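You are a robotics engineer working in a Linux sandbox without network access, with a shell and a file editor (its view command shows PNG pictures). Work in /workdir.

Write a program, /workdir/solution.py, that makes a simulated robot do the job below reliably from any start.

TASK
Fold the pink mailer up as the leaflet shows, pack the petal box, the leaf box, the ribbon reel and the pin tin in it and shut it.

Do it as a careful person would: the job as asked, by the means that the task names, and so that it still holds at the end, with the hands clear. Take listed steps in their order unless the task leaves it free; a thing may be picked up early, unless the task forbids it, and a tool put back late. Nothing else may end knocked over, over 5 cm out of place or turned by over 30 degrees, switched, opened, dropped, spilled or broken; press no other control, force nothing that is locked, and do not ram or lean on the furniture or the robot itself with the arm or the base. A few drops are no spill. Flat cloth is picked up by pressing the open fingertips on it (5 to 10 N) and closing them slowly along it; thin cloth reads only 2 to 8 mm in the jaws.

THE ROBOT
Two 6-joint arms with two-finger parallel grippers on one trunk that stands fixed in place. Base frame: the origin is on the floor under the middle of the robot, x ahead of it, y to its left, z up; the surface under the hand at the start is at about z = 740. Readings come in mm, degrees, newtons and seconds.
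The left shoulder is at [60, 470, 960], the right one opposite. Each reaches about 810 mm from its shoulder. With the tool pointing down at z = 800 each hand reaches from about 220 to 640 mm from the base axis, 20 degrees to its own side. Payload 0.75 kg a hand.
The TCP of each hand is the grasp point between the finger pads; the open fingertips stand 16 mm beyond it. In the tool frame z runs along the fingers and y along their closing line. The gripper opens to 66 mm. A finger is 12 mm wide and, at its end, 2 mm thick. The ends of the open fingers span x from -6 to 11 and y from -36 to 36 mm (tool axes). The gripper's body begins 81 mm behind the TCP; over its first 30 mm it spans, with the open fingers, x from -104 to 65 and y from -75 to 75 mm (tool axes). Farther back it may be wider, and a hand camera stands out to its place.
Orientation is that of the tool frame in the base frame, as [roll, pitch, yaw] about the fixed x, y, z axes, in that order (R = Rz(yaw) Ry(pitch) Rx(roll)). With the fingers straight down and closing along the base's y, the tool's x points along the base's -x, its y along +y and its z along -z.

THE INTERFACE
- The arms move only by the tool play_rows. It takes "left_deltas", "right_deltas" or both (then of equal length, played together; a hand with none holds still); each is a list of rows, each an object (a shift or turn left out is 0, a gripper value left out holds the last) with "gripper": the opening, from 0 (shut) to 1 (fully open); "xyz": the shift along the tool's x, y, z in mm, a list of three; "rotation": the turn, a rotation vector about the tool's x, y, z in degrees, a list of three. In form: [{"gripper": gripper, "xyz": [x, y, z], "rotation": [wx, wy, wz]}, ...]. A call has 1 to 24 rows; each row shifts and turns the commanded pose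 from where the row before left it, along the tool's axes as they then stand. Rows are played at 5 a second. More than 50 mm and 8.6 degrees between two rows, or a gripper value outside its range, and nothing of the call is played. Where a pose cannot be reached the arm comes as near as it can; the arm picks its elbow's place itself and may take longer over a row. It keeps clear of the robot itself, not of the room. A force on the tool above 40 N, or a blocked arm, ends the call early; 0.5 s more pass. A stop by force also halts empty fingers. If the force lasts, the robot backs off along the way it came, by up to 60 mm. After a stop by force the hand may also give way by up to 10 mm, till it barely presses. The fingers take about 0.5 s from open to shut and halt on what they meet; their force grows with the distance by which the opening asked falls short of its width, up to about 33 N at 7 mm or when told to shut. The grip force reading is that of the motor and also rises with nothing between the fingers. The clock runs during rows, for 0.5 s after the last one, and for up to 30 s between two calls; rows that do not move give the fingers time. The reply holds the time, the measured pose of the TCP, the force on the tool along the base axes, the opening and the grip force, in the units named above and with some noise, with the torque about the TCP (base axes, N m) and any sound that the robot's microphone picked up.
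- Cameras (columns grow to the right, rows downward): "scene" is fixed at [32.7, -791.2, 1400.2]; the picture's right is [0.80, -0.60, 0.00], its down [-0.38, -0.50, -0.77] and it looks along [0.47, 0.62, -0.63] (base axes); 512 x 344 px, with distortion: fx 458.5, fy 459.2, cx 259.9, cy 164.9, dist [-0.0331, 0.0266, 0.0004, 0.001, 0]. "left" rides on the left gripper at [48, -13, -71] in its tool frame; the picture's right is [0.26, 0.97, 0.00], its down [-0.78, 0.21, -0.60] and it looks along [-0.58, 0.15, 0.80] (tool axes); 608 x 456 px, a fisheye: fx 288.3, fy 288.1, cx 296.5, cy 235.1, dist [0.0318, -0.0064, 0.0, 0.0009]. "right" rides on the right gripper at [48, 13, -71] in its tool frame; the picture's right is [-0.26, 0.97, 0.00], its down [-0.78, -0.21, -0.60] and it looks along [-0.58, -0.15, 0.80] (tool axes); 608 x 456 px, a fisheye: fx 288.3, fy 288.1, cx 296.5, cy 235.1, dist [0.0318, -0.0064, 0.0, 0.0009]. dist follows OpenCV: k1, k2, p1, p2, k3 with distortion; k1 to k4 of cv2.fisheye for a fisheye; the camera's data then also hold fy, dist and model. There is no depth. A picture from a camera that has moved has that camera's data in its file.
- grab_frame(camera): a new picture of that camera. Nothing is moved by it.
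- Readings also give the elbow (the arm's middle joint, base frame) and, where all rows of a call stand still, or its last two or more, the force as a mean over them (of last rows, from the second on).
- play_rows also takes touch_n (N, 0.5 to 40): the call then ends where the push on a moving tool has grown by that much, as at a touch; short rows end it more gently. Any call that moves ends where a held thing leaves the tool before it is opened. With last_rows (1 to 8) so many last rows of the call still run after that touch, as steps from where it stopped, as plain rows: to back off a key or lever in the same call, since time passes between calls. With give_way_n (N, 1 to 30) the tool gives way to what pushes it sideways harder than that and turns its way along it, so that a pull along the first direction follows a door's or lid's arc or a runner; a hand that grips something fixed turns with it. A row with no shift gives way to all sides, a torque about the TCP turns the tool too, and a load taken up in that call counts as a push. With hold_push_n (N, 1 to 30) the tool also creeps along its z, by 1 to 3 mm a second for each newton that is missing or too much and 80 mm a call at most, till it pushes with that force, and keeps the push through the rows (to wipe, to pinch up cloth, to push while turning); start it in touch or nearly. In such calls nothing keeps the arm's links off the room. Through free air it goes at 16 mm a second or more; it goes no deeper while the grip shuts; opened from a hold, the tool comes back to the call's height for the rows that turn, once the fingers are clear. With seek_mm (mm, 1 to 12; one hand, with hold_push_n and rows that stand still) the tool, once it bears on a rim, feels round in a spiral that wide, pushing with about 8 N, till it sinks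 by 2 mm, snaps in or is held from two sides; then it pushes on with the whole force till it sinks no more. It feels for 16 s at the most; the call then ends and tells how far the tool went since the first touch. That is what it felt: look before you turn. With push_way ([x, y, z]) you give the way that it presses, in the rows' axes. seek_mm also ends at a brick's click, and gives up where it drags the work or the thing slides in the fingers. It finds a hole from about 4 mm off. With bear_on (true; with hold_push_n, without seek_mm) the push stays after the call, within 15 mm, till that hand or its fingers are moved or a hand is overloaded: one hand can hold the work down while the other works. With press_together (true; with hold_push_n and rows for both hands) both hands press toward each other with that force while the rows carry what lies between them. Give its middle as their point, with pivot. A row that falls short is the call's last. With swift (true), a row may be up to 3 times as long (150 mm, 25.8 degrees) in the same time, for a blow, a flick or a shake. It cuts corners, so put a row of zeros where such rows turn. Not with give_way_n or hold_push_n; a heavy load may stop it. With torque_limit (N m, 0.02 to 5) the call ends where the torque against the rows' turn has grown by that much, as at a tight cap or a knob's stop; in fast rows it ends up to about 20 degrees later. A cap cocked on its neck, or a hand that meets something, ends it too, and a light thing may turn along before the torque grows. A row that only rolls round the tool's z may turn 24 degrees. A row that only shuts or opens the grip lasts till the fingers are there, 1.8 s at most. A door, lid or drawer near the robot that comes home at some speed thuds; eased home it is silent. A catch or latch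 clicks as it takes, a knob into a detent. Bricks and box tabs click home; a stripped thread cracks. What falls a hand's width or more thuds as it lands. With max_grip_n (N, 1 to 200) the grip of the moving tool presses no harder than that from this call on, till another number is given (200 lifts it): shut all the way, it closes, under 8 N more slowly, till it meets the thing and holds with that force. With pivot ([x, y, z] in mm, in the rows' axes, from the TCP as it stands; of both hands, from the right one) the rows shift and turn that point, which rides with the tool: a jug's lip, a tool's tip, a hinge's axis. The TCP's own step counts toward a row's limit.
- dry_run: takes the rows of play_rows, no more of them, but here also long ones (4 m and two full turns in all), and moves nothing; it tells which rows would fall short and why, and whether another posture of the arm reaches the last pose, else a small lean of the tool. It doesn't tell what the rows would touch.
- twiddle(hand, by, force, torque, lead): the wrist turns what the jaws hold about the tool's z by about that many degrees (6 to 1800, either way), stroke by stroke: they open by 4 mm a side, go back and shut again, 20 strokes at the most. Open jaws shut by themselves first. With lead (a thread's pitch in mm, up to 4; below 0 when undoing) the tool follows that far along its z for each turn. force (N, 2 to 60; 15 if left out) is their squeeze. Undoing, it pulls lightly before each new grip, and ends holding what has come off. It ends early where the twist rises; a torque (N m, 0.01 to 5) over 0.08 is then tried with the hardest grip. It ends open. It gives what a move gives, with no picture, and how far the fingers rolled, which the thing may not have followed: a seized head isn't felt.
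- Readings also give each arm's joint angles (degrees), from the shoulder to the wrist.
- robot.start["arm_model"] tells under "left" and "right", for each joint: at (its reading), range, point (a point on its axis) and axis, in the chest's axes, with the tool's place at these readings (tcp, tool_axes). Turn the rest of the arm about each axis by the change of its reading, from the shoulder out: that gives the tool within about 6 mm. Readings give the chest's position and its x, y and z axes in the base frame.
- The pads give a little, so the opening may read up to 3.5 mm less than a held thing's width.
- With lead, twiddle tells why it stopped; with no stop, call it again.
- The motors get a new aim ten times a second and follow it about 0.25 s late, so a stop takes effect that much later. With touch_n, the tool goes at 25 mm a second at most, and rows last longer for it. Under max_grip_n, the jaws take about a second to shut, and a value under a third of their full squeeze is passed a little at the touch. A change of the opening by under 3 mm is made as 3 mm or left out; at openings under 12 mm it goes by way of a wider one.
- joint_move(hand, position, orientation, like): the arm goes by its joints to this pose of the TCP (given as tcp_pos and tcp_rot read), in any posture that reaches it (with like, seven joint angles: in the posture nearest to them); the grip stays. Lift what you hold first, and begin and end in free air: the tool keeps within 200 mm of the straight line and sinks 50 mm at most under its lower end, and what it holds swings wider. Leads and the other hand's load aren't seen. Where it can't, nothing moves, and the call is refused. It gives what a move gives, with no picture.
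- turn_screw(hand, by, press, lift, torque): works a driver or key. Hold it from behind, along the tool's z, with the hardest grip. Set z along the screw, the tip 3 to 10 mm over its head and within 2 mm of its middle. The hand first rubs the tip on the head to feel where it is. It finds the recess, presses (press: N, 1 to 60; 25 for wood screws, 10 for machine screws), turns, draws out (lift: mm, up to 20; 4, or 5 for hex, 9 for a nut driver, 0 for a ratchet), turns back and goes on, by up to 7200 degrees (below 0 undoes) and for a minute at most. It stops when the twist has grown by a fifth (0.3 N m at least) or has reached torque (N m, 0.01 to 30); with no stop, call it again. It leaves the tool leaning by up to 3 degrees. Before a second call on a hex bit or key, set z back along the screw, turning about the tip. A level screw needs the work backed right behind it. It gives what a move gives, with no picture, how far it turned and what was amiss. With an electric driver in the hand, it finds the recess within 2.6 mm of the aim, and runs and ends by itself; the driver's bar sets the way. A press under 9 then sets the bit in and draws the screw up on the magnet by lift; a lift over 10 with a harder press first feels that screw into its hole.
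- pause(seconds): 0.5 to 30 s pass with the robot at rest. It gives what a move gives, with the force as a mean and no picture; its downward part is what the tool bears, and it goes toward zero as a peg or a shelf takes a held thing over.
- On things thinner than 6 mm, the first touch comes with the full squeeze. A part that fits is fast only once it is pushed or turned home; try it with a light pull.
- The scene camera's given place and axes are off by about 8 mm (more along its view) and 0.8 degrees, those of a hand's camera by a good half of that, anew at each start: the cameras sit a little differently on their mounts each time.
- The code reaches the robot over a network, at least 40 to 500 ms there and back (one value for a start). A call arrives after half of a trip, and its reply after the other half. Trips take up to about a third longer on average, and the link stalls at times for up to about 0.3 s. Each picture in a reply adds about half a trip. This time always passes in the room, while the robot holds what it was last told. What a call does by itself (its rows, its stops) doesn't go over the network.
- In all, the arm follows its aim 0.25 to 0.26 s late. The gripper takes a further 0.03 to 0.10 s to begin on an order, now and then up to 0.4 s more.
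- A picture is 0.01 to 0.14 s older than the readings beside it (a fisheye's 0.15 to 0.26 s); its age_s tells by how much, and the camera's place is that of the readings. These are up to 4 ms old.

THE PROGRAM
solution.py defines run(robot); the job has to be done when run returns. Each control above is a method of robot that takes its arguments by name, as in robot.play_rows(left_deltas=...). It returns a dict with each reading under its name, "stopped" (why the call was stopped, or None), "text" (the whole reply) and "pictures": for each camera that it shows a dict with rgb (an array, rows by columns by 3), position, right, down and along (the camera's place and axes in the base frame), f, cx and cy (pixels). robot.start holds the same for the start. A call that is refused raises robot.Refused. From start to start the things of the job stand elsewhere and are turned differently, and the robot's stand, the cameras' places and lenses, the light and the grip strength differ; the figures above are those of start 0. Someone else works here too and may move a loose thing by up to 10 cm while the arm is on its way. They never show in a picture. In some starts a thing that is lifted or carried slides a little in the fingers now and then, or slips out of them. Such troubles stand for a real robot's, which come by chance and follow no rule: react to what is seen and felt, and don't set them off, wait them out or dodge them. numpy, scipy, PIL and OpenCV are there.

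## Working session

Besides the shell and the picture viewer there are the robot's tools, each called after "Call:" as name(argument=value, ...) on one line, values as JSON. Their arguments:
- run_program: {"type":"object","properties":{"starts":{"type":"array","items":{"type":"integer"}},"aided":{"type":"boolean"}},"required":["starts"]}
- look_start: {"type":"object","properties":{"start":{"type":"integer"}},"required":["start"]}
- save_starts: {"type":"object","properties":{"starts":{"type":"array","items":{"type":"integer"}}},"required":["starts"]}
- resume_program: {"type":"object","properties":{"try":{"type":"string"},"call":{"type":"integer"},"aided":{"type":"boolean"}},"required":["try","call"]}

Start 0 reads:
time_s: 0.0
left_tcp_pos: [343.2, 80.9, 989.1]
left_tcp_rot: [179.0, -0.8, 179.7]
left_ft_force: [0.3, 0.1, 0.4]
left_moment: [0.04, -0.02, 0.01]
left_grip_width: 66.0
left_grasp_force: 0.1
left_joint angles: [53.9, 26.3, 0.0, 66.4, 0.1, 88.6, 53.6]
left_elbow: [169.9, 320.0, 1203.1]
right_tcp_pos: [425.8, -377.0, 1032.6]
right_tcp_rot: [-179.6, -1.1, -179.9]
right_ft_force: [0.2, -1.1, -0.7]
right_moment: [-0.03, 0.0, -0.03]
right_grip_width: 66.0
right_grasp_force: 0.0
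right_joint angles: [14.3, 4.4, 0.0, 89.8, -0.1, 87.0, 14.1]
right_elbow: [139.9, -449.8, 1254.9]
chest position: [0.2, 0.1, 959.8]
chest axes: [[1.0, 0.0, 0.0], [0.0, 1.0, 0.0], [0.0, 0.0, 1.0]]
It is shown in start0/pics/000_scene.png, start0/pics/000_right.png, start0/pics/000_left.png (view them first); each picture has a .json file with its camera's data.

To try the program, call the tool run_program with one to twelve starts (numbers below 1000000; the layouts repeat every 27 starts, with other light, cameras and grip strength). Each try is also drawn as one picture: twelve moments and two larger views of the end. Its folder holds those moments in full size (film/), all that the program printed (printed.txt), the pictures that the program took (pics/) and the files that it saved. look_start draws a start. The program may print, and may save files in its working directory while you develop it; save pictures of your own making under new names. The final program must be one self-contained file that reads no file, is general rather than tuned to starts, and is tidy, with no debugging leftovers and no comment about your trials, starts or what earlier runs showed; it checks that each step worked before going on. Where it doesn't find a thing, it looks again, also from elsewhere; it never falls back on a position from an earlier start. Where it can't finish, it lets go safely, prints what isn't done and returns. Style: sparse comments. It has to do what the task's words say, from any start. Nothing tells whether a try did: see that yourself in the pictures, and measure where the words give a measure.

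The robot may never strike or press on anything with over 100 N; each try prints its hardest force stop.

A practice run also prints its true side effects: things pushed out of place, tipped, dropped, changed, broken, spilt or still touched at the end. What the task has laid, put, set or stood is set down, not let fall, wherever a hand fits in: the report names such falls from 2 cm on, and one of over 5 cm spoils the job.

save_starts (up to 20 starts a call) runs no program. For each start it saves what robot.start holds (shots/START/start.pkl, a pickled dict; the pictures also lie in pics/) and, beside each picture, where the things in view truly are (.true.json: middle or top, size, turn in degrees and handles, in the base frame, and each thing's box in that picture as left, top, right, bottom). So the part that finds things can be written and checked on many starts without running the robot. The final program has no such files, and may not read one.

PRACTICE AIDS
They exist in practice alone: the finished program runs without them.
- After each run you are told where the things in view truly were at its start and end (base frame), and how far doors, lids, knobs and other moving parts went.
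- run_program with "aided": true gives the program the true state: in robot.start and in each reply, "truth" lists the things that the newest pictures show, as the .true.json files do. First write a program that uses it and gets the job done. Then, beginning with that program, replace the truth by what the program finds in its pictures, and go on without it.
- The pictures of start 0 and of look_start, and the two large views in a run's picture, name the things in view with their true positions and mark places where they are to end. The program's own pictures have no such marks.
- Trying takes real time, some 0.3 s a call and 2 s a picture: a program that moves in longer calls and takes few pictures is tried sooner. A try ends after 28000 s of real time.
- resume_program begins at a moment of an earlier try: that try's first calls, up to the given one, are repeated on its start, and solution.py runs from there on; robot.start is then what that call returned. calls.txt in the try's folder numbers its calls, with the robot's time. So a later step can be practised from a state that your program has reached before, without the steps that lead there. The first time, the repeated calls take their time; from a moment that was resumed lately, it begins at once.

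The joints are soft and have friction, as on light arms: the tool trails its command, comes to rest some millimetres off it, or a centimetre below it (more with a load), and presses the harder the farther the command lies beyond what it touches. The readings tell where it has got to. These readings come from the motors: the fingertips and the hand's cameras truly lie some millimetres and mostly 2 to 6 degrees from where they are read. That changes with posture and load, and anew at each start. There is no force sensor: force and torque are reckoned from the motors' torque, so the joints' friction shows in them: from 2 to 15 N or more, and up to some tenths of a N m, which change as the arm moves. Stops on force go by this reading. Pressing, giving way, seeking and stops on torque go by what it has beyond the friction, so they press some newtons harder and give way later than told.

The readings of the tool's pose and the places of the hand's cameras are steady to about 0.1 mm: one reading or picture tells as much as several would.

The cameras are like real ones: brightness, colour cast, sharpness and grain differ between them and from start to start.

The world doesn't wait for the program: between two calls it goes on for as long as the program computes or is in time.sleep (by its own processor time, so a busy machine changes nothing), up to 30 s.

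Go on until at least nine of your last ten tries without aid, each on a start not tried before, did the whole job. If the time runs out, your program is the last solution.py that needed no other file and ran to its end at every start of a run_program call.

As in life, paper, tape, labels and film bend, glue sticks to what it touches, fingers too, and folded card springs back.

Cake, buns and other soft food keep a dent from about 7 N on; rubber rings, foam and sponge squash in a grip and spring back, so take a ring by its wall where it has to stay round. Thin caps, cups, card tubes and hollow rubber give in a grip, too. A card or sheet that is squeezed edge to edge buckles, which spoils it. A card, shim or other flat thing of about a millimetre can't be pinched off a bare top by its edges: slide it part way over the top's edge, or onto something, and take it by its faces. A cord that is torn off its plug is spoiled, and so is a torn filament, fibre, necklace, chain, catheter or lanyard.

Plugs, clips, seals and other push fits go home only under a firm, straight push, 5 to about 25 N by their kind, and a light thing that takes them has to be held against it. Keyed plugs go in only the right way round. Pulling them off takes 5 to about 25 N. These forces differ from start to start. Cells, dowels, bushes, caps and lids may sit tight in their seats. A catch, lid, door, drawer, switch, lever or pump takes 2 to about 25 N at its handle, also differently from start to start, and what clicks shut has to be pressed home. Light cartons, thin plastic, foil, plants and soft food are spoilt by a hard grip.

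```bash
cd /workdir; ls -laR . | head -50; cat start0/pics/*.json; nproc; free -g; python3 -V; pip list 2>/dev/null
```

```text
.:
total 16
drwxr-xr-x  4 agent agent 4096 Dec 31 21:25 .
drwxr-xr-x 22 root  root  4096 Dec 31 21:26 ..
drwxr-xr-x  2 agent agent 4096 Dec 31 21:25 pics
drwxr-xr-x  3 agent agent 4096 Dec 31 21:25 start0

./pics:
total 8
drwxr-xr-x 2 agent agent 4096 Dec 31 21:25 .
drwxr-xr-x 4 agent agent 4096 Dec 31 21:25 ..

./start0:
total 12
drwxr-xr-x 3 agent agent 4096 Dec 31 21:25 .
drwxr-xr-x 4 agent agent 4096 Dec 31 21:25 ..
drwxr-xr-x 2 agent agent 4096 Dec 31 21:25 pics

./start0/pics:
total 980
drwxr-xr-x 2 agent agent   4096 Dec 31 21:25 .
drwxr-xr-x 3 agent agent   4096 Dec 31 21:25 ..
-rw-r--r-- 1 agent agent    268 Jan  1  1970 000_left.json
-rw-r--r-- 1 agent agent 388716 Jan  1  1970 000_left.png
-rw-r--r-- 1 agent agent    271 Jan  1  1970 000_right.json
-rw-r--r-- 1 agent agent 349125 Jan  1  1970 000_right.png
-rw-r--r-- 1 agent agent    273 Jan  1  1970 000_scene.json
-rw-r--r-- 1 agent agent 238714 Jan  1  1970 000_scene.png
{"position": [296.4, 67.8, 1060.2], "right": [-0.2514, 0.9677, 0.0205], "down": [0.7846, 0.1913, 0.5897], "along": [0.5667, 0.1644, -0.8073], "f": 288.3, "cx": 296.5, "cy": 235.1, "fy": 288.1, "dist": [0.0318, -0.0064, 0.0, 0.0009], "model": "fisheye", "age_s": 0.201}{"position": [378.7, -364.2, 1105.4], "right": [0.2531, 0.9674, -0.0109], "down": [0.7878, -0.1996, 0.5828], "along": [0.5616, -0.156, -0.8126], "f": 288.3, "cx": 296.5, "cy": 235.1, "fy": 288.1, "dist": [0.0318, -0.0064, 0.0, 0.0009], "model": "fisheye", "age_s": 0.242}{"position": [32.7, -791.2, 1400.2], "right": [0.7966, -0.6045, 0.0], "down": [-0.3822, -0.5036, -0.7748], "along": [0.4684, 0.6172, -0.6322], "f": 458.5, "cx": 259.9, "cy": 164.9, "fy":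 459.2, "dist": [-0.0331, 0.0266, 0.0004, 0.001, 0], "model": "radial", "age_s": 0.098}2
               total        used        free      shared  buff/cache   available
Mem:               3           0           3           0           0           3
Swap:              0           0           0
Python 3.13.15
```

View /workdir/start0/pics/000_scene.png

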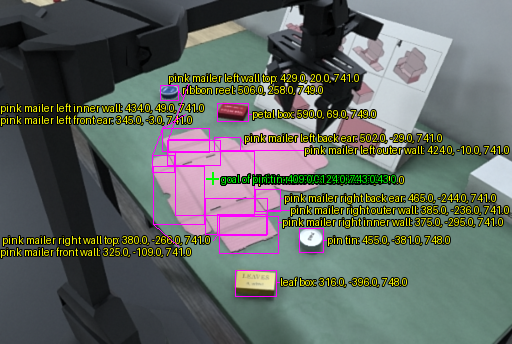

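View /workdir/start0/pics/000_right.png

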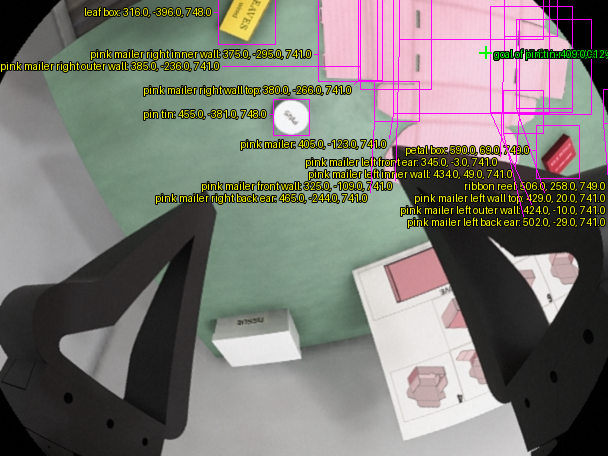

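View /workdir/start0/pics/000_left.png

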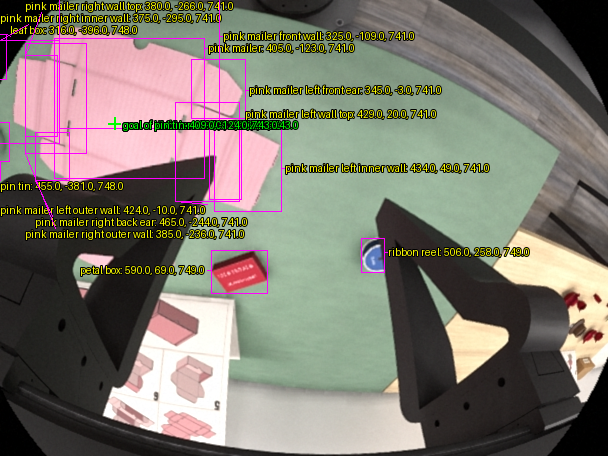

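Call:
save_starts(starts=[0,1,2,3,4,5,6,7,8,9,10,11,12,13,14,15,16,17,18,19])

```text
shots/0: start.pkl, pics/000_scene.true.json, pics/000_right.true.json, pics/000_left.true.json
shots/1: start.pkl, pics/000_scene.true.json, pics/000_right.true.json, pics/000_left.true.json
shots/2: start.pkl, pics/000_scene.true.json, pics/000_right.true.json, pics/000_left.true.json
shots/3: start.pkl, pics/000_scene.true.json, pics/000_right.true.json, pics/000_left.true.json
shots/4: start.pkl, pics/000_scene.true.json, pics/000_right.true.json, pics/000_left.true.json
shots/5: start.pkl, pics/000_scene.true.json, pics/000_right.true.json, pics/000_left.true.json
shots/6: start.pkl, pics/000_scene.true.json, pics/000_right.true.json, pics/000_left.true.json
shots/7: start.pkl, pics/000_scene.true.json, pics/000_right.true.json, pics/000_left.true.json
shots/8: start.pkl, pics/000_scene.true.json, pics/000_right.true.json, pics/000_left.true.json
shots/9: start.pkl, pics/000_scene.true.json, pics/000_right.true.json, pics/000_left.true.json
shots/10: start.pkl, pics/000_scene.true.json, pics/000_right.true.json, pics/000_left.true.json
shots/11: start.pkl, pics/000_scene.true.json, pics/000_right.true.json, pics/000_left.true.json
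shots/12: start.pkl, pics/000_scene.true.json, pics/000_right.true.json, pics/000_left.true.json
shots/13: start.pkl, pics/000_scene.true.json, pics/000_right.true.json, pics/000_left.true.json
shots/14: start.pkl, pics/000_scene.true.json, pics/000_right.true.json, pics/000_left.true.json
shots/15: start.pkl, pics/000_scene.true.json, pics/000_right.true.json, pics/000_left.true.json
shots/16: start.pkl, pics/000_scene.true.json, pics/000_right.true.json, pics/000_left.true.json
shots/17: start.pkl, pics/000_scene.true.json, pics/000_right.true.json, pics/000_left.true.json
shots/18: start.pkl, pics/000_scene.true.json, pics/000_right.true.json, pics/000_left.true.json
shots/19: start.pkl, pics/000_scene.true.json, pics/000_right.true.json, pics/000_left.true.json
```

```bash
cd /workdir; ls -R shots | head -40; python3 -c "
import numpy, scipy, cv2, PIL; print(numpy.__version__, scipy.__version__, cv2.__version__, PIL.__version__)"; python3 -c "import matplotlib" ; python3 -c "import torch"; python3 -c "import mujoco"; which gcc g++
```

```text
shots:
0
1
10
11
12
13
14
15
16
17
18
19
2
3
4
5
6
7
8
9

shots/0:
pics
start.pkl

shots/0/pics:
000_left.json
000_left.png
000_left.true.json
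000_right.json
000_right.png
000_right.true.json
000_scene.json
000_scene.png
000_scene.true.json

shots/1:
pics
start.pkl
2.3.5 1.16.1 4.12.0 12.3.0Traceback (most recent call last):
  File "<string>", line 1, in <module>
    import matplotlib
ModuleNotFoundError: No module named 'matplotlib'
Traceback (most recent call last):
  File "<string>", line 1, in <module>
    import torch
ModuleNotFoundError: No module named 'torch'
which: no gcc in (/usr/local/sbin:/usr/local/bin:/usr/sbin:/usr/bin:/sbin:/bin)
which: no g++ in (/usr/local/sbin:/usr/local/bin:/usr/sbin:/usr/bin:/sbin:/bin)
```

Call:
save_starts(starts=[20,21,22,23,24,25,26])

```text
shots/20: start.pkl, pics/000_scene.true.json, pics/000_right.true.json, pics/000_left.true.json
shots/21: start.pkl, pics/000_scene.true.json, pics/000_right.true.json, pics/000_left.true.json
shots/22: start.pkl, pics/000_scene.true.json, pics/000_right.true.json, pics/000_left.true.json
shots/23: start.pkl, pics/000_scene.true.json, pics/000_right.true.json, pics/000_left.true.json
shots/24: start.pkl, pics/000_scene.true.json, pics/000_right.true.json, pics/000_left.true.json
shots/25: start.pkl, pics/000_scene.true.json, pics/000_right.true.json, pics/000_left.true.json
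shots/26: start.pkl, pics/000_scene.true.json, pics/000_right.true.json, pics/000_left.true.json
```

```bash
cd /workdir; cat shots/0/pics/000_scene.true.json; echo; python3 -c "
import pickle
d=pickle.load(open('shots/0/start.pkl','rb'))
for k,v in d.items():
    if k!='pictures': print(k,':',v)
print(d['pictures'].keys(), d['pictures']['scene'].keys())
"
```

```text
{"time_s": 0.0, "things": [{"name": "pink mailer", "centre": [405.0, -123.0, 741.0], "size": [176.0, 109.0, 3.0], "yaw": -100.0, "tilt": 0, "foot_top_z": [740.0, 743.0], "box": [175, 151, 254, 215]}, {"name": "petal box", "centre": [590.0, 69.0, 749.0], "size": [70.0, 48.0, 18.0], "yaw": 128.0, "tilt": 0, "foot_top_z": [740.0, 758.0], "box": [217, 103, 248, 121]}, {"name": "pink mailer inside", "top": [409.0, -124.0, 743.0], "size": [132.0, 82.0], "yaw": -100.0}, {"name": "leaf box", "centre": [316.0, -396.0, 748.0], "size": [66.0, 36.0, 17.0], "yaw": -42.0, "tilt": 0, "foot_top_z": [740.0, 757.0], "box": [235, 270, 276, 296]}, {"name": "ribbon reel", "centre": [506.0, 258.0, 749.0], "size": [50.0, 50.0, 18.0], "yaw": 35.0, "tilt": 0, "foot_top_z": [740.0, 758.0], "box": [160, 85, 178, 100]}, {"name": "pin tin", "centre": [455.0, -381.0, 748.0], "size": [43.0, 43.0, 17.0], "yaw": -152.0, "tilt": 0, "foot_top_z": [740.0, 757.0], "box": [299, 228, 323, 252]}, {"name": "pink mailer left front ear", "centre": [345.0, -3.0, 741.0], "handles": [[352.0, 15.0, 741.0]], "moves": "turns", "axis": [0.99, -0.17, 0.0], "pivot": [338.0, -26.0, 741.0], "now": -0.0, "shut_open": [90.0, 0.0], "box": [152, 155, 174, 172]}, {"name": "pink mailer left inner wall", "centre": [434.0, 49.0, 741.0], "handles": [[437.0, 67.0, 741.0]], "moves": "turns", "axis": [0.99, -0.17, 0.0], "pivot": [430.0, 23.0, 741.0], "now": 0.0, "shut_open":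 [90.0, 0.0], "box": [162, 128, 209, 151]}, {"name": "pink mailer left wall top", "centre": [429.0, 20.0, 741.0], "moves": "turns", "axis": [0.99, -0.17, 0.0], "pivot": [429.0, 16.0, 741.0], "now": 0.0, "shut_open": [90.0, 0.0], "box": [168, 139, 209, 152]}, {"name": "pink mailer left outer wall", "centre": [424.0, -10.0, 741.0], "moves": "turns", "axis": [0.99, -0.17, 0.0], "pivot": [420.0, -36.0, 741.0], "now": -0.0, "shut_open": [90.0, 0.0], "box": [167, 140, 220, 165]}, {"name": "pink mailer right inner wall", "centre": [375.0, -295.0, 741.0], "handles": [[372.0, -313.0, 741.0]], "moves": "turns", "axis": [-0.99, 0.17, 0.0], "pivot": [380.0, -269.0, 741.0], "now": 0.0, "shut_open": [90.0, 0.0], "box": [219, 216, 278, 253]}, {"name": "pink mailer right wall top", "centre": [380.0, -266.0, 741.0], "moves": "turns", "axis": [-0.99, 0.17, 0.0], "pivot": [381.0, -262.0, 741.0], "now": 0.0, "shut_open": [90.0, 0.0], "box": [217, 214, 266, 235]}, {"name": "pink mailer front wall", "centre": [325.0, -109.0, 741.0], "moves": "turns", "axis": [0.17, 0.99, 0.0], "pivot": [351.0, -114.0, 741.0], "now": 0.0, "shut_open": [90.0, 0.0], "box": [153, 166, 204, 224]}, {"name": "pink mailer left back ear", "centre": [502.0, -29.0, 741.0], "handles": [[501.0, -10.0, 741.0]], "moves": "turns", "axis": [0.99, -0.17, 0.0], "pivot": [500.0, -53.0, 741.0], "now": 0.0, "shut_open": [90.0, 0.0], "box": [214, 137, 240, 151]}, {"name": "pink mailer right back ear", "centre": [465.0, -244.0, 741.0], "handles": [[458.0, -261.0, 741.0]], "moves": "turns", "axis": [-0.99, 0.17, 0.0], "pivot": [471.0, -221.0, 741.0], "now": 0.0, "shut_open": [90.0, 0.0], "box": [255, 189, 280, 211]}, {"name": "pink mailer right outer wall", "centre": [385.0, -236.0, 741.0], "moves": "turns", "axis": [-0.99, 0.17, 0.0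], "pivot": [390.0, -210.0, 741.0], "now": -0.0, "shut_open": [90.0, 0.0], "box": [205, 198, 267, 234]}]}
stopped : None
text : time_s: 0.0
left_tcp_pos: [343.2, 80.9, 989.1]
left_tcp_rot: [179.0, -0.8, 179.7]
left_ft_force: [0.3, 0.1, 0.4]
left_moment: [0.04, -0.02, 0.01]
left_grip_width: 66.0
left_grasp_force: 0.1
left_joint angles: [53.9, 26.3, 0.0, 66.4, 0.1, 88.6, 53.6]
left_elbow: [169.9, 320.0, 1203.1]
right_tcp_pos: [425.8, -377.0, 1032.6]
right_tcp_rot: [-179.6, -1.1, -179.9]
right_ft_force: [0.2, -1.1, -0.7]
right_moment: [-0.03, 0.0, -0.03]
right_grip_width: 66.0
right_grasp_force: 0.0
right_joint angles: [14.3, 4.4, 0.0, 89.8, -0.1, 87.0, 14.1]
right_elbow: [139.9, -449.8, 1254.9]
chest position: [0.2, 0.1, 959.8]
chest axes: [[1.0, 0.0, 0.0], [0.0, 1.0, 0.0], [0.0, 0.0, 1.0]]
time_s : 0.0
left_tcp_pos : [343.2, 80.9, 989.1]
left_tcp_rot : [179.0, -0.8, 179.7]
left_ft_force : [0.3, 0.1, 0.4]
left_moment : [0.04, -0.02, 0.01]
left_grip_width : 66.0
left_grasp_force : 0.1
left_joint angles : [53.9, 26.3, 0.0, 66.4, 0.1, 88.6, 53.6]
left_elbow : [169.9, 320.0, 1203.1]
right_tcp_pos : [425.8, -377.0, 1032.6]
right_tcp_rot : [-179.6, -1.1, -179.9]
right_ft_force : [0.2, -1.1, -0.7]
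right_moment : [-0.03, 0.0, -0.03]
right_grip_width : 66.0
right_grasp_force : 0.0
right_joint angles : [14.3, 4.4, 0.0, 89.8, -0.1, 87.0, 14.1]
right_elbow : [139.9, -449.8, 1254.9]
chest position : [0.2, 0.1, 959.8]
chest axes : [[1.0, 0.0, 0.0], [0.0, 1.0, 0.0], [0.0, 0.0, 1.0]]
arm_model : {'left': {'at': [53.93, 26.26, 0.0, 66.42, 0.08, 88.65, 53.59], 'range': [[-175.0, 175.0], [-104.0, 70.0], [0.0, 0.0], [2.0, 178.0], [-175.0, 175.0], [-105.0, 126.0], [-175.0, 175.0]], 'point': [[60.0, 470.0, -48.0], [60.0, 470.0, 0.0], [60.0, 470.0, 0.0], [169.6, 319.6, 242.7], [287.2, 158.1, 233.4], [346.1, 77.3, 228.7], [344.5, 79.2, 124.0]], 'axis': [[0.0, 0.0, -1.0], [0.8083, 0.5888, 0.0], [0.0, 0.0, 0.0], [0.8083, 0.5888, 0.0], [-0.5882, 0.8074, 0.0467], [0.8082, 0.5889, -0.0014], [0.0147, -0.0178, 0.9997]], 'slides': [False, False, False, False, False, False, False], 'tcp': [343.2, 80.9, 29.0], 'tool_axes': [[-0.9999, 0.0049, 0.014], [0.0052, 0.9998, 0.0177], [-0.0139, 0.0178, -0.9997]]}, 'right': {'at': [14.3, 4.4, 0.0, 89.83, -0.06, 87.0, 14.13], 'range': [[-175.0, 175.0], [-104.0, 70.0], [0.0, 0.0], [2.0, 178.0], [-175.0, 175.0], [-105.0, 126.0], [-175.0, 175.0]], 'point': [[60.0, -470.0, -48.1], [60.0, -470.0, 0.0], [60.0, -470.0, 0.0], [139.8, -449.7, 294.6], [333.1, -400.4, 279.8], [429.7, -375.8, 272.4], [427.6, -376.4, 167.7]], 'axis': [[0.0, 0.0, 1.0], [-0.2469, 0.969, 0.0], [0.0, 0.0, 0.0], [-0.2469, 0.969, 0.0], [0.9664, 0.2463, -0.0737], [-0.247, 0.969, -0.001], [-0.0206, -0.0063, -0.9998]], 'slides': [False, False, False, False, False, False, False], 'tcp': [425.7, -377.0, 72.7], 'tool_axes': [[-0.9998, -0.0022, 0.0198], [-0.0023, 1.0, -0.0062], [-0.0198, -0.0063, -0.9998]]}}
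dict_keys(['scene', 'right', 'left']) dict_keys(['position', 'right', 'down', 'along', 'f', 'cx', 'cy', 'fy', 'dist', 'model', 'age_s', 'rgb'])
```

```bash
cd /workdir; mkdir -p v; cat > mont.py <<'EOF'
import sys, cv2, numpy as np
def mont(files, cols, scale, out, label=True):
    ims=[cv2.imread(f) if isinstance(f,str) else f for f in files]
    h=max(i.shape[0] for i in ims); w=max(i.shape[1] for i in ims)
    H,W=int(h*scale),int(w*scale)
    rows=(len(ims)+cols-1)//cols
    M=np.zeros((rows*H,cols*W,3),np.uint8)
    for k,i in enumerate(ims):
        r=cv2.resize(i,(int(i.shape[1]*scale),int(i.shape[0]*scale)),interpolation=cv2.INTER_CUBIC if scale>1 else cv2.INTER_AREA)
        if label and isinstance(files[k],str): cv2.putText(r,files[k][-28:],(3,12),0,0.4,(0,255,255),1)
        M[(k//cols)*H:(k//cols)*H+r.shape[0],(k%cols)*W:(k%cols)*W+r.shape[1]]=r
    cv2.imwrite(out,M)
if __name__=='__main__':
    mont(sys.argv[4:],int(sys.argv[2]),float(sys.argv[3]),sys.argv[1])
EOF
python3 mont.py v/a.png 1 3 shots/0/pics/000_scene.png
python3 mont.py v/b.png 4 1 $(for i in $(seq 0 15); do echo shots/$i/pics/000_scene.png; done)
python3 - <<'EOF'
import json
for s in range(27):
    th={}
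    for c in ['scene','left','right']:
        for t in json.load(open(f'shots/{s}/pics/000_{c}.true.json'))['things']: th[t['name']]=t
    print(s,[(n,th[n]['centre'],th[n]['size'],th[n]['yaw']) for n in ['pink mailer','petal box','leaf box','ribbon reel','pin tin'] if n in th])
EOF
```

```text
0 [('pink mailer', [405.0, -123.0, 741.0], [176.0, 109.0, 3.0], -100.0), ('petal box', [590.0, 69.0, 749.0], [70.0, 48.0, 18.0], 128.0), ('leaf box', [316.0, -396.0, 748.0], [66.0, 36.0, 17.0], -42.0), ('ribbon reel', [506.0, 258.0, 749.0], [50.0, 50.0, 18.0], 35.0), ('pin tin', [455.0, -381.0, 748.0], [43.0, 43.0, 17.0], -152.0)]
1 [('pink mailer', [311.0, 99.0, 741.0], [176.0, 109.0, 3.0], -90.0), ('petal box', [299.0, 422.0, 749.0], [70.0, 48.0, 18.0], -175.0), ('leaf box', [364.0, -193.0, 748.0], [66.0, 36.0, 17.0], -98.0), ('ribbon reel', [408.0, 320.0, 749.0], [50.0, 50.0, 18.0], -88.0), ('pin tin', [568.0, -139.0, 748.0], [43.0, 43.0, 17.0], 53.0)]
2 [('pink mailer', [317.0, -47.0, 741.0], [176.0, 109.0, 3.0], -82.0), ('petal box', [316.0, 302.0, 749.0], [70.0, 48.0, 18.0], -133.0), ('leaf box', [530.0, -306.0, 748.0], [66.0, 36.0, 17.0], -2.0), ('ribbon reel', [506.0, 164.0, 749.0], [50.0, 50.0, 18.0], -87.0), ('pin tin', [390.0, -415.0, 748.0], [43.0, 43.0, 17.0], -122.0)]
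3 [('pink mailer', [263.0, -42.0, 741.0], [176.0, 109.0, 3.0], -91.0), ('petal box', [358.0, 287.0, 749.0], [70.0, 48.0, 18.0], -114.0), ('leaf box', [390.0, -350.0, 748.0], [66.0, 36.0, 17.0], -153.0), ('ribbon reel', [308.0, 387.0, 749.0], [50.0, 50.0, 18.0], -100.0), ('pin tin', [467.0, -262.0, 748.0], [43.0, 43.0, 17.0], -42.0)]
4 [('pink mailer', [359.0, -64.0, 741.0], [176.0, 109.0, 3.0], -59.0), ('petal box', [284.0, 336.0, 749.0], [70.0, 48.0, 18.0], -180.0), ('leaf box', [486.0, -385.0, 748.0], [66.0, 36.0, 17.0], -162.0), ('ribbon reel', [473.0, 219.0, 749.0], [50.0, 50.0, 18.0], 93.0), ('pin tin', [340.0, -288.0, 748.0], [43.0, 43.0, 17.0], 169.0)]
5 [('pink mailer', [351.0, -71.0, 741.0], [176.0, 109.0, 3.0], -78.0), ('petal box', [391.0, 242.0, 749.0], [70.0, 48.0, 18.0], 83.0), ('leaf box', [382.0, -440.0, 748.0], [66.0, 36.0, 17.0], -69.0), ('ribbon reel', [530.0, 187.0, 749.0], [50.0, 50.0, 18.0], -165.0), ('pin tin', [530.0, -300.0, 748.0], [43.0, 43.0, 17.0], -25.0)]
6 [('pink mailer', [375.0, 146.0, 741.0], [176.0, 109.0, 3.0], -94.0), ('petal box', [492.0, 360.0, 749.0], [70.0, 48.0, 18.0], -52.0), ('leaf box', [373.0, -172.0, 748.0], [66.0, 36.0, 17.0], -88.0), ('ribbon reel', [671.0, 315.0, 749.0], [50.0, 50.0, 18.0], 136.0), ('pin tin', [545.0, -89.0, 748.0], [43.0, 43.0, 17.0], 61.0)]
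7 [('pink mailer', [287.0, -55.0, 741.0], [176.0, 109.0, 3.0], -89.0), ('petal box', [381.0, 284.0, 749.0], [70.0, 48.0, 18.0], -107.0), ('leaf box', [482.0, -422.0, 748.0], [66.0, 36.0, 17.0], -92.0), ('ribbon reel', [294.0, 310.0, 749.0], [50.0, 50.0, 18.0], 82.0), ('pin tin', [405.0, -340.0, 748.0], [43.0, 43.0, 17.0], -103.0)]
8 [('pink mailer', [327.0, 92.0, 741.0], [176.0, 109.0, 3.0], -95.0), ('petal box', [394.0, 425.0, 749.0], [70.0, 48.0, 18.0], 168.0), ('leaf box', [285.0, -286.0, 748.0], [66.0, 36.0, 17.0], -173.0), ('ribbon reel', [276.0, 339.0, 749.0], [50.0, 50.0, 18.0], 147.0), ('pin tin', [360.0, -179.0, 748.0], [43.0, 43.0, 17.0], 54.0)]
9 [('pink mailer', [364.0, 74.0, 741.0], [176.0, 109.0, 3.0], -69.0), ('petal box', [534.0, 311.0, 749.0], [70.0, 48.0, 18.0], -70.0), ('leaf box', [593.0, -108.0, 748.0], [66.0, 36.0, 17.0], 71.0), ('ribbon reel', [369.0, 388.0, 749.0], [50.0, 50.0, 18.0], 148.0), ('pin tin', [274.0, -136.0, 748.0], [43.0, 43.0, 17.0], 51.0)]
10 [('pink mailer', [356.0, -130.0, 741.0], [176.0, 109.0, 3.0], -94.0), ('petal box', [360.0, 234.0, 749.0], [70.0, 48.0, 18.0], 36.0), ('leaf box', [579.0, -346.0, 748.0], [66.0, 36.0, 17.0], 112.0), ('ribbon reel', [462.0, 271.0, 749.0], [50.0, 50.0, 18.0], -68.0), ('pin tin', [452.0, -354.0, 748.0], [43.0, 43.0, 17.0], -4.0)]
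11 [('pink mailer', [250.0, 33.0, 741.0], [176.0, 109.0, 3.0], -108.0), ('petal box', [353.0, 422.0, 749.0], [70.0, 48.0, 18.0], 105.0), ('leaf box', [375.0, -253.0, 748.0], [66.0, 36.0, 17.0], 103.0), ('ribbon reel', [383.0, 248.0, 749.0], [50.0, 50.0, 18.0], 76.0), ('pin tin', [270.0, -223.0, 748.0], [43.0, 43.0, 17.0], -157.0)]
12 [('pink mailer', [265.0, 85.0, 741.0], [176.0, 109.0, 3.0], -102.0), ('petal box', [495.0, 305.0, 749.0], [70.0, 48.0, 18.0], 70.0), ('leaf box', [331.0, -184.0, 748.0], [66.0, 36.0, 17.0], 59.0), ('ribbon reel', [381.0, 308.0, 749.0], [50.0, 50.0, 18.0], 57.0), ('pin tin', [314.0, -318.0, 748.0], [43.0, 43.0, 17.0], -149.0)]
13 [('pink mailer', [370.0, 78.0, 741.0], [176.0, 109.0, 3.0], -111.0), ('petal box', [589.0, 370.0, 749.0], [70.0, 48.0, 18.0], 176.0), ('leaf box', [332.0, -266.0, 748.0], [66.0, 36.0, 17.0], -24.0), ('ribbon reel', [586.0, 291.0, 749.0], [50.0, 50.0, 18.0], -143.0), ('pin tin', [564.0, -151.0, 748.0], [43.0, 43.0, 17.0], -133.0)]
14 [('pink mailer', [329.0, 92.0, 741.0], [176.0, 109.0, 3.0], -51.0), ('petal box', [572.0, 404.0, 749.0], [70.0, 48.0, 18.0], -160.0), ('leaf box', [523.0, -335.0, 748.0], [66.0, 36.0, 17.0], 54.0), ('ribbon reel', [318.0, 305.0, 749.0], [50.0, 50.0, 18.0], 166.0), ('pin tin', [398.0, -225.0, 748.0], [43.0, 43.0, 17.0], -138.0)]
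15 [('pink mailer', [304.0, -33.0, 741.0], [176.0, 109.0, 3.0], -86.0), ('petal box', [293.0, 276.0, 749.0], [70.0, 48.0, 18.0], -67.0), ('leaf box', [377.0, -339.0, 748.0], [66.0, 36.0, 17.0], -178.0), ('ribbon reel', [421.0, 385.0, 749.0], [50.0, 50.0, 18.0], 13.0), ('pin tin', [266.0, -319.0, 748.0], [43.0, 43.0, 17.0], 66.0)]
16 [('pink mailer', [370.0, 59.0, 741.0], [176.0, 109.0, 3.0], -99.0), ('petal box', [288.0, 269.0, 749.0], [70.0, 48.0, 18.0], -83.0), ('leaf box', [409.0, -308.0, 748.0], [66.0, 36.0, 17.0], 154.0), ('ribbon reel', [537.0, 215.0, 749.0], [50.0, 50.0, 18.0], -133.0), ('pin tin', [531.0, -200.0, 748.0], [43.0, 43.0, 17.0], -86.0)]
17 [('pink mailer', [313.0, 48.0, 741.0], [176.0, 109.0, 3.0], -88.0), ('petal box', [377.0, 341.0, 749.0], [70.0, 48.0, 18.0], -130.0), ('leaf box', [284.0, -254.0, 748.0], [66.0, 36.0, 17.0], -111.0), ('ribbon reel', [543.0, 245.0, 749.0], [50.0, 50.0, 18.0], -92.0), ('pin tin', [466.0, -199.0, 748.0], [43.0, 43.0, 17.0], -123.0)]
18 [('pink mailer', [309.0, 120.0, 741.0], [176.0, 109.0, 3.0], -111.0), ('petal box', [520.0, 336.0, 749.0], [70.0, 48.0, 18.0], 49.0), ('leaf box', [422.0, -187.0, 748.0], [66.0, 36.0, 17.0], -173.0), ('ribbon reel', [369.0, 436.0, 749.0], [50.0, 50.0, 18.0], -127.0), ('pin tin', [512.0, -81.0, 748.0], [43.0, 43.0, 17.0], 33.0)]
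19 [('pink mailer', [363.0, -73.0, 741.0], [176.0, 109.0, 3.0], -99.0), ('petal box', [522.0, 129.0, 749.0], [70.0, 48.0, 18.0], -27.0), ('leaf box', [300.0, -395.0, 748.0], [66.0, 36.0, 17.0], 107.0), ('ribbon reel', [355.0, 196.0, 749.0], [50.0, 50.0, 18.0], -174.0), ('pin tin', [520.0, -291.0, 748.0], [43.0, 43.0, 17.0], -179.0)]
20 [('pink mailer', [371.0, -45.0, 741.0], [176.0, 109.0, 3.0], 39.0), ('petal box', [433.0, 196.0, 749.0], [70.0, 48.0, 18.0], -58.0), ('leaf box', [450.0, -308.0, 748.0], [66.0, 36.0, 17.0], 148.0), ('ribbon reel', [389.0, 376.0, 749.0], [50.0, 50.0, 18.0], 19.0), ('pin tin', [341.0, -269.0, 748.0], [43.0, 43.0, 17.0], 115.0)]
21 [('pink mailer', [318.0, -50.0, 741.0], [176.0, 109.0, 3.0], -77.0), ('petal box', [569.0, 237.0, 749.0], [70.0, 48.0, 18.0], 81.0), ('leaf box', [532.0, -206.0, 748.0], [66.0, 36.0, 17.0], 130.0), ('ribbon reel', [404.0, 220.0, 749.0], [50.0, 50.0, 18.0], 147.0), ('pin tin', [341.0, -343.0, 748.0], [43.0, 43.0, 17.0], -178.0)]
22 [('pink mailer', [280.0, -1.0, 741.0], [176.0, 109.0, 3.0], -89.0), ('petal box', [430.0, 217.0, 749.0], [70.0, 48.0, 18.0], -42.0), ('leaf box', [433.0, -229.0, 748.0], [66.0, 36.0, 17.0], 59.0), ('ribbon reel', [445.0, 336.0, 749.0], [50.0, 50.0, 18.0], 74.0), ('pin tin', [529.0, -285.0, 748.0], [43.0, 43.0, 17.0], 10.0)]
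23 [('pink mailer', [425.0, -104.0, 741.0], [176.0, 109.0, 3.0], -122.0), ('petal box', [317.0, 144.0, 749.0], [70.0, 48.0, 18.0], -165.0), ('leaf box', [551.0, -435.0, 748.0], [66.0, 36.0, 17.0], -26.0), ('ribbon reel', [492.0, 142.0, 749.0], [50.0, 50.0, 18.0], -11.0), ('pin tin', [402.0, -341.0, 748.0], [43.0, 43.0, 17.0], 92.0)]
24 [('pink mailer', [279.0, 13.0, 741.0], [176.0, 109.0, 3.0], -94.0), ('petal box', [495.0, 202.0, 749.0], [70.0, 48.0, 18.0], -72.0), ('leaf box', [438.0, -245.0, 748.0], [66.0, 36.0, 17.0], 121.0), ('ribbon reel', [423.0, 351.0, 749.0], [50.0, 50.0, 18.0], -72.0), ('pin tin', [294.0, -299.0, 748.0], [43.0, 43.0, 17.0], -105.0)]
25 [('pink mailer', [355.0, -49.0, 741.0], [176.0, 109.0, 3.0], -77.0), ('petal box', [517.0, 253.0, 749.0], [70.0, 48.0, 18.0], 12.0), ('leaf box', [348.0, -378.0, 748.0], [66.0, 36.0, 17.0], -53.0), ('ribbon reel', [485.0, 168.0, 749.0], [50.0, 50.0, 18.0], 130.0), ('pin tin', [292.0, -270.0, 748.0], [43.0, 43.0, 17.0], 102.0)]
26 [('pink mailer', [342.0, 70.0, 741.0], [176.0, 109.0, 3.0], -76.0), ('petal box', [435.0, 311.0, 749.0], [70.0, 48.0, 18.0], -14.0), ('leaf box', [441.0, -219.0, 748.0], [66.0, 36.0, 17.0], 53.0), ('ribbon reel', [389.0, 420.0, 749.0], [50.0, 50.0, 18.0], -150.0), ('pin tin', [303.0, -183.0, 748.0], [43.0, 43.0, 17.0], 138.0)]
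```

View /workdir/v/a.png

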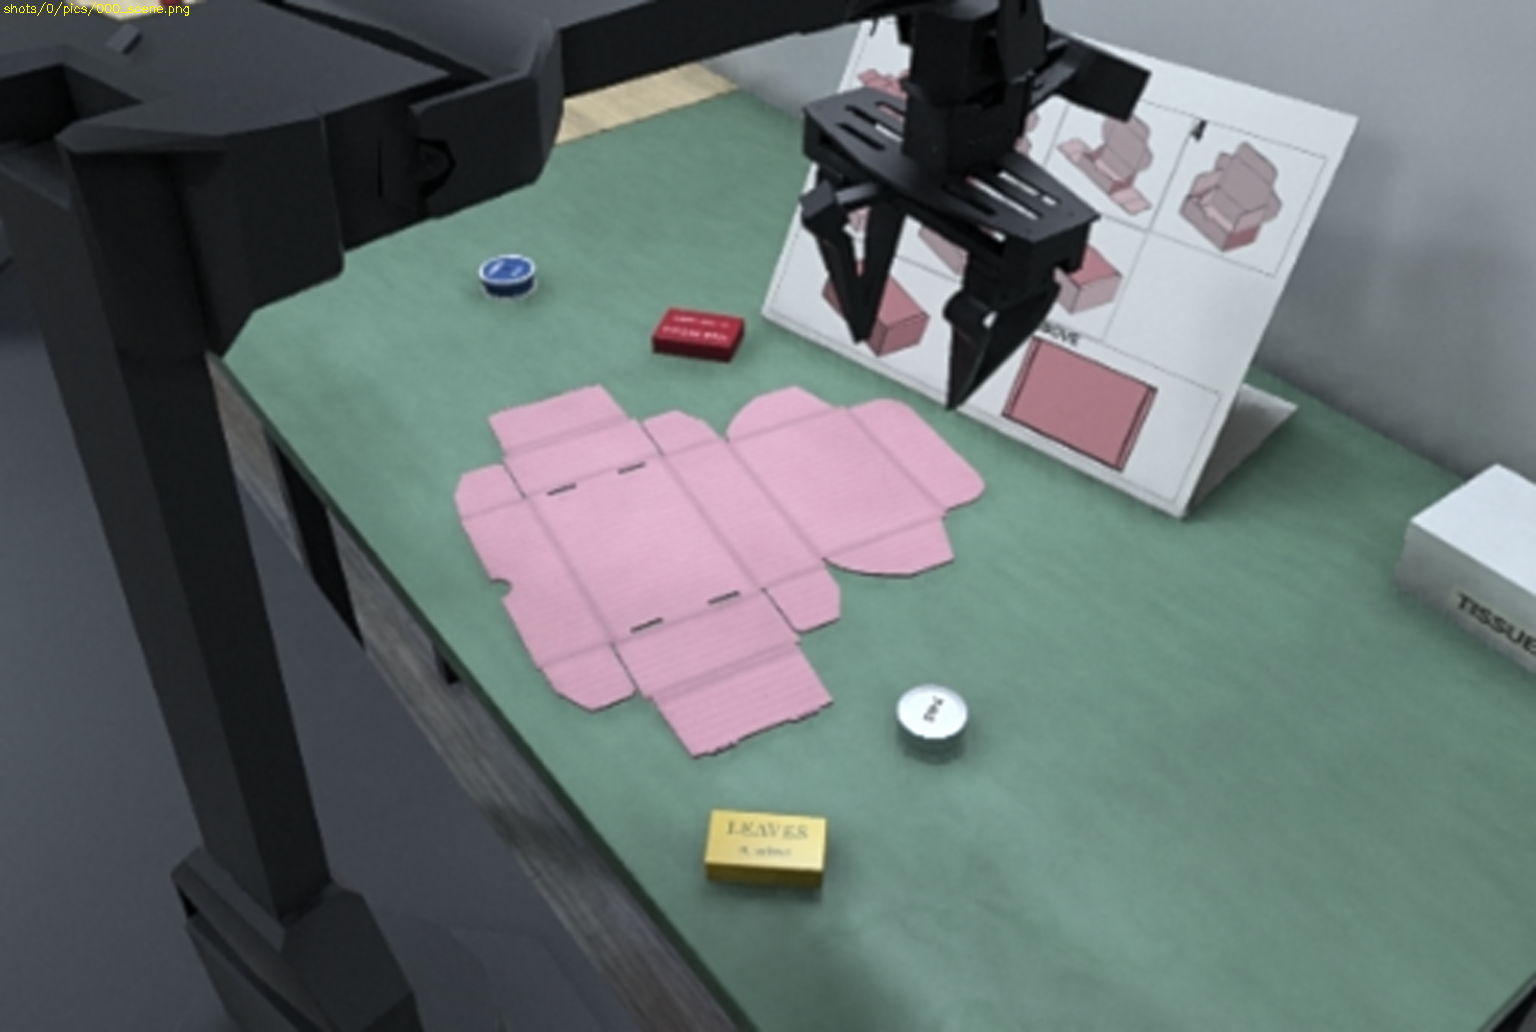

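View /workdir/v/b.png

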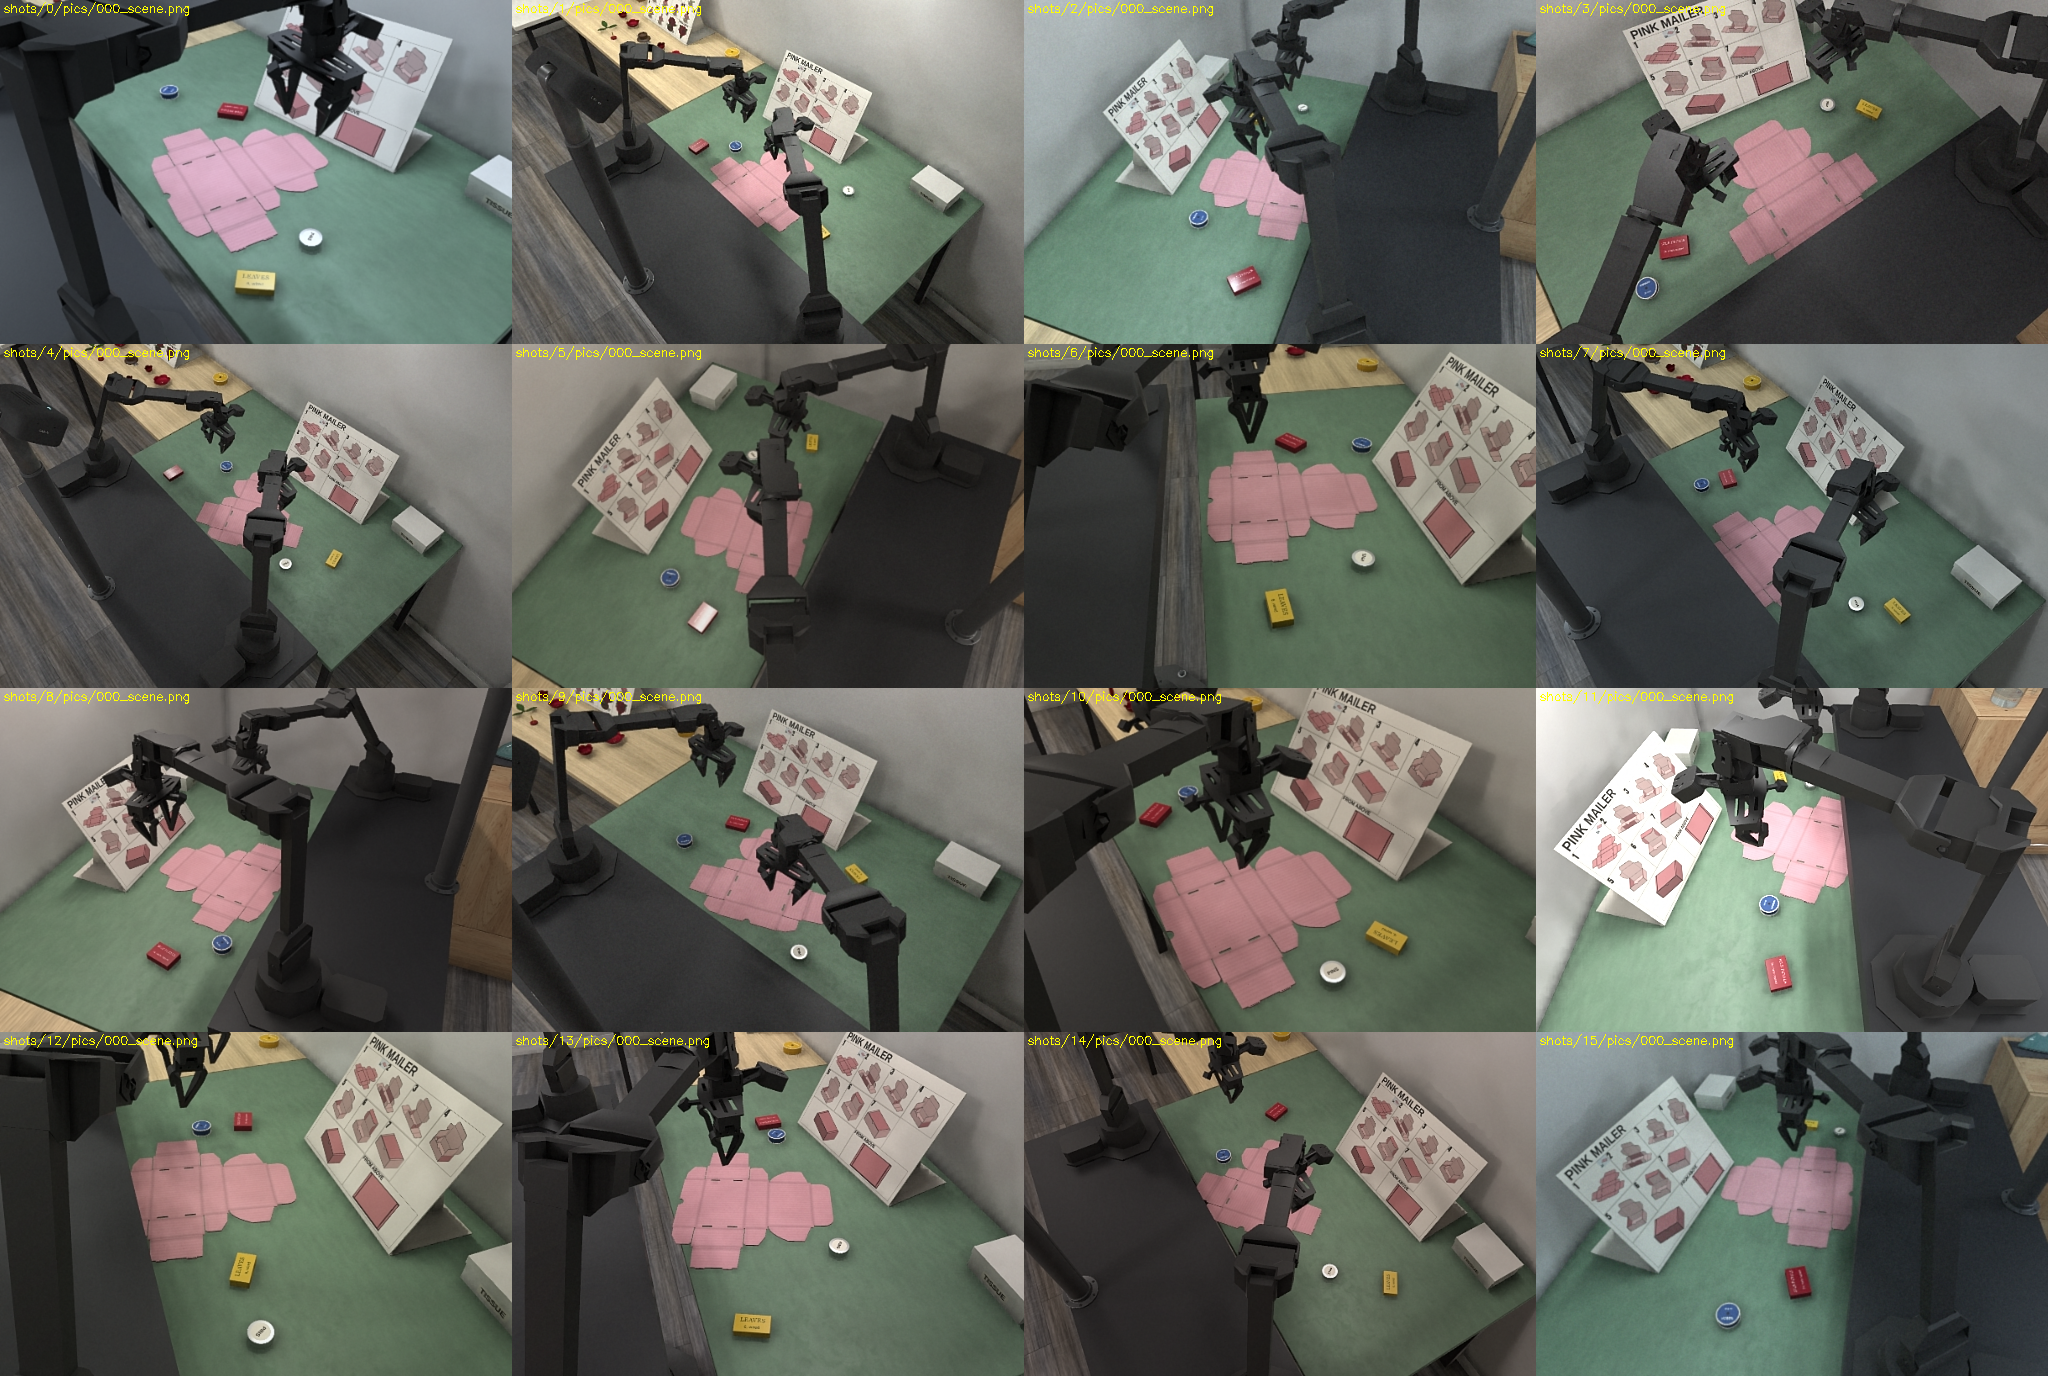

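```bash
cd /workdir; python3 mont.py v/b.png 4 1 $(for i in $(seq 16 26); do echo shots/$i/pics/000_scene.png; done)
python3 - <<'EOF'
import cv2
a=cv2.imread('shots/10/pics/000_scene.png')[0:200,240:460]
b=cv2.imread('shots/12/pics/000_scene.png')[0:230,290:512]
from mont import mont
mont([a,b],2,4.5,'v/a.png')
EOF
```

```text
(no output)
```

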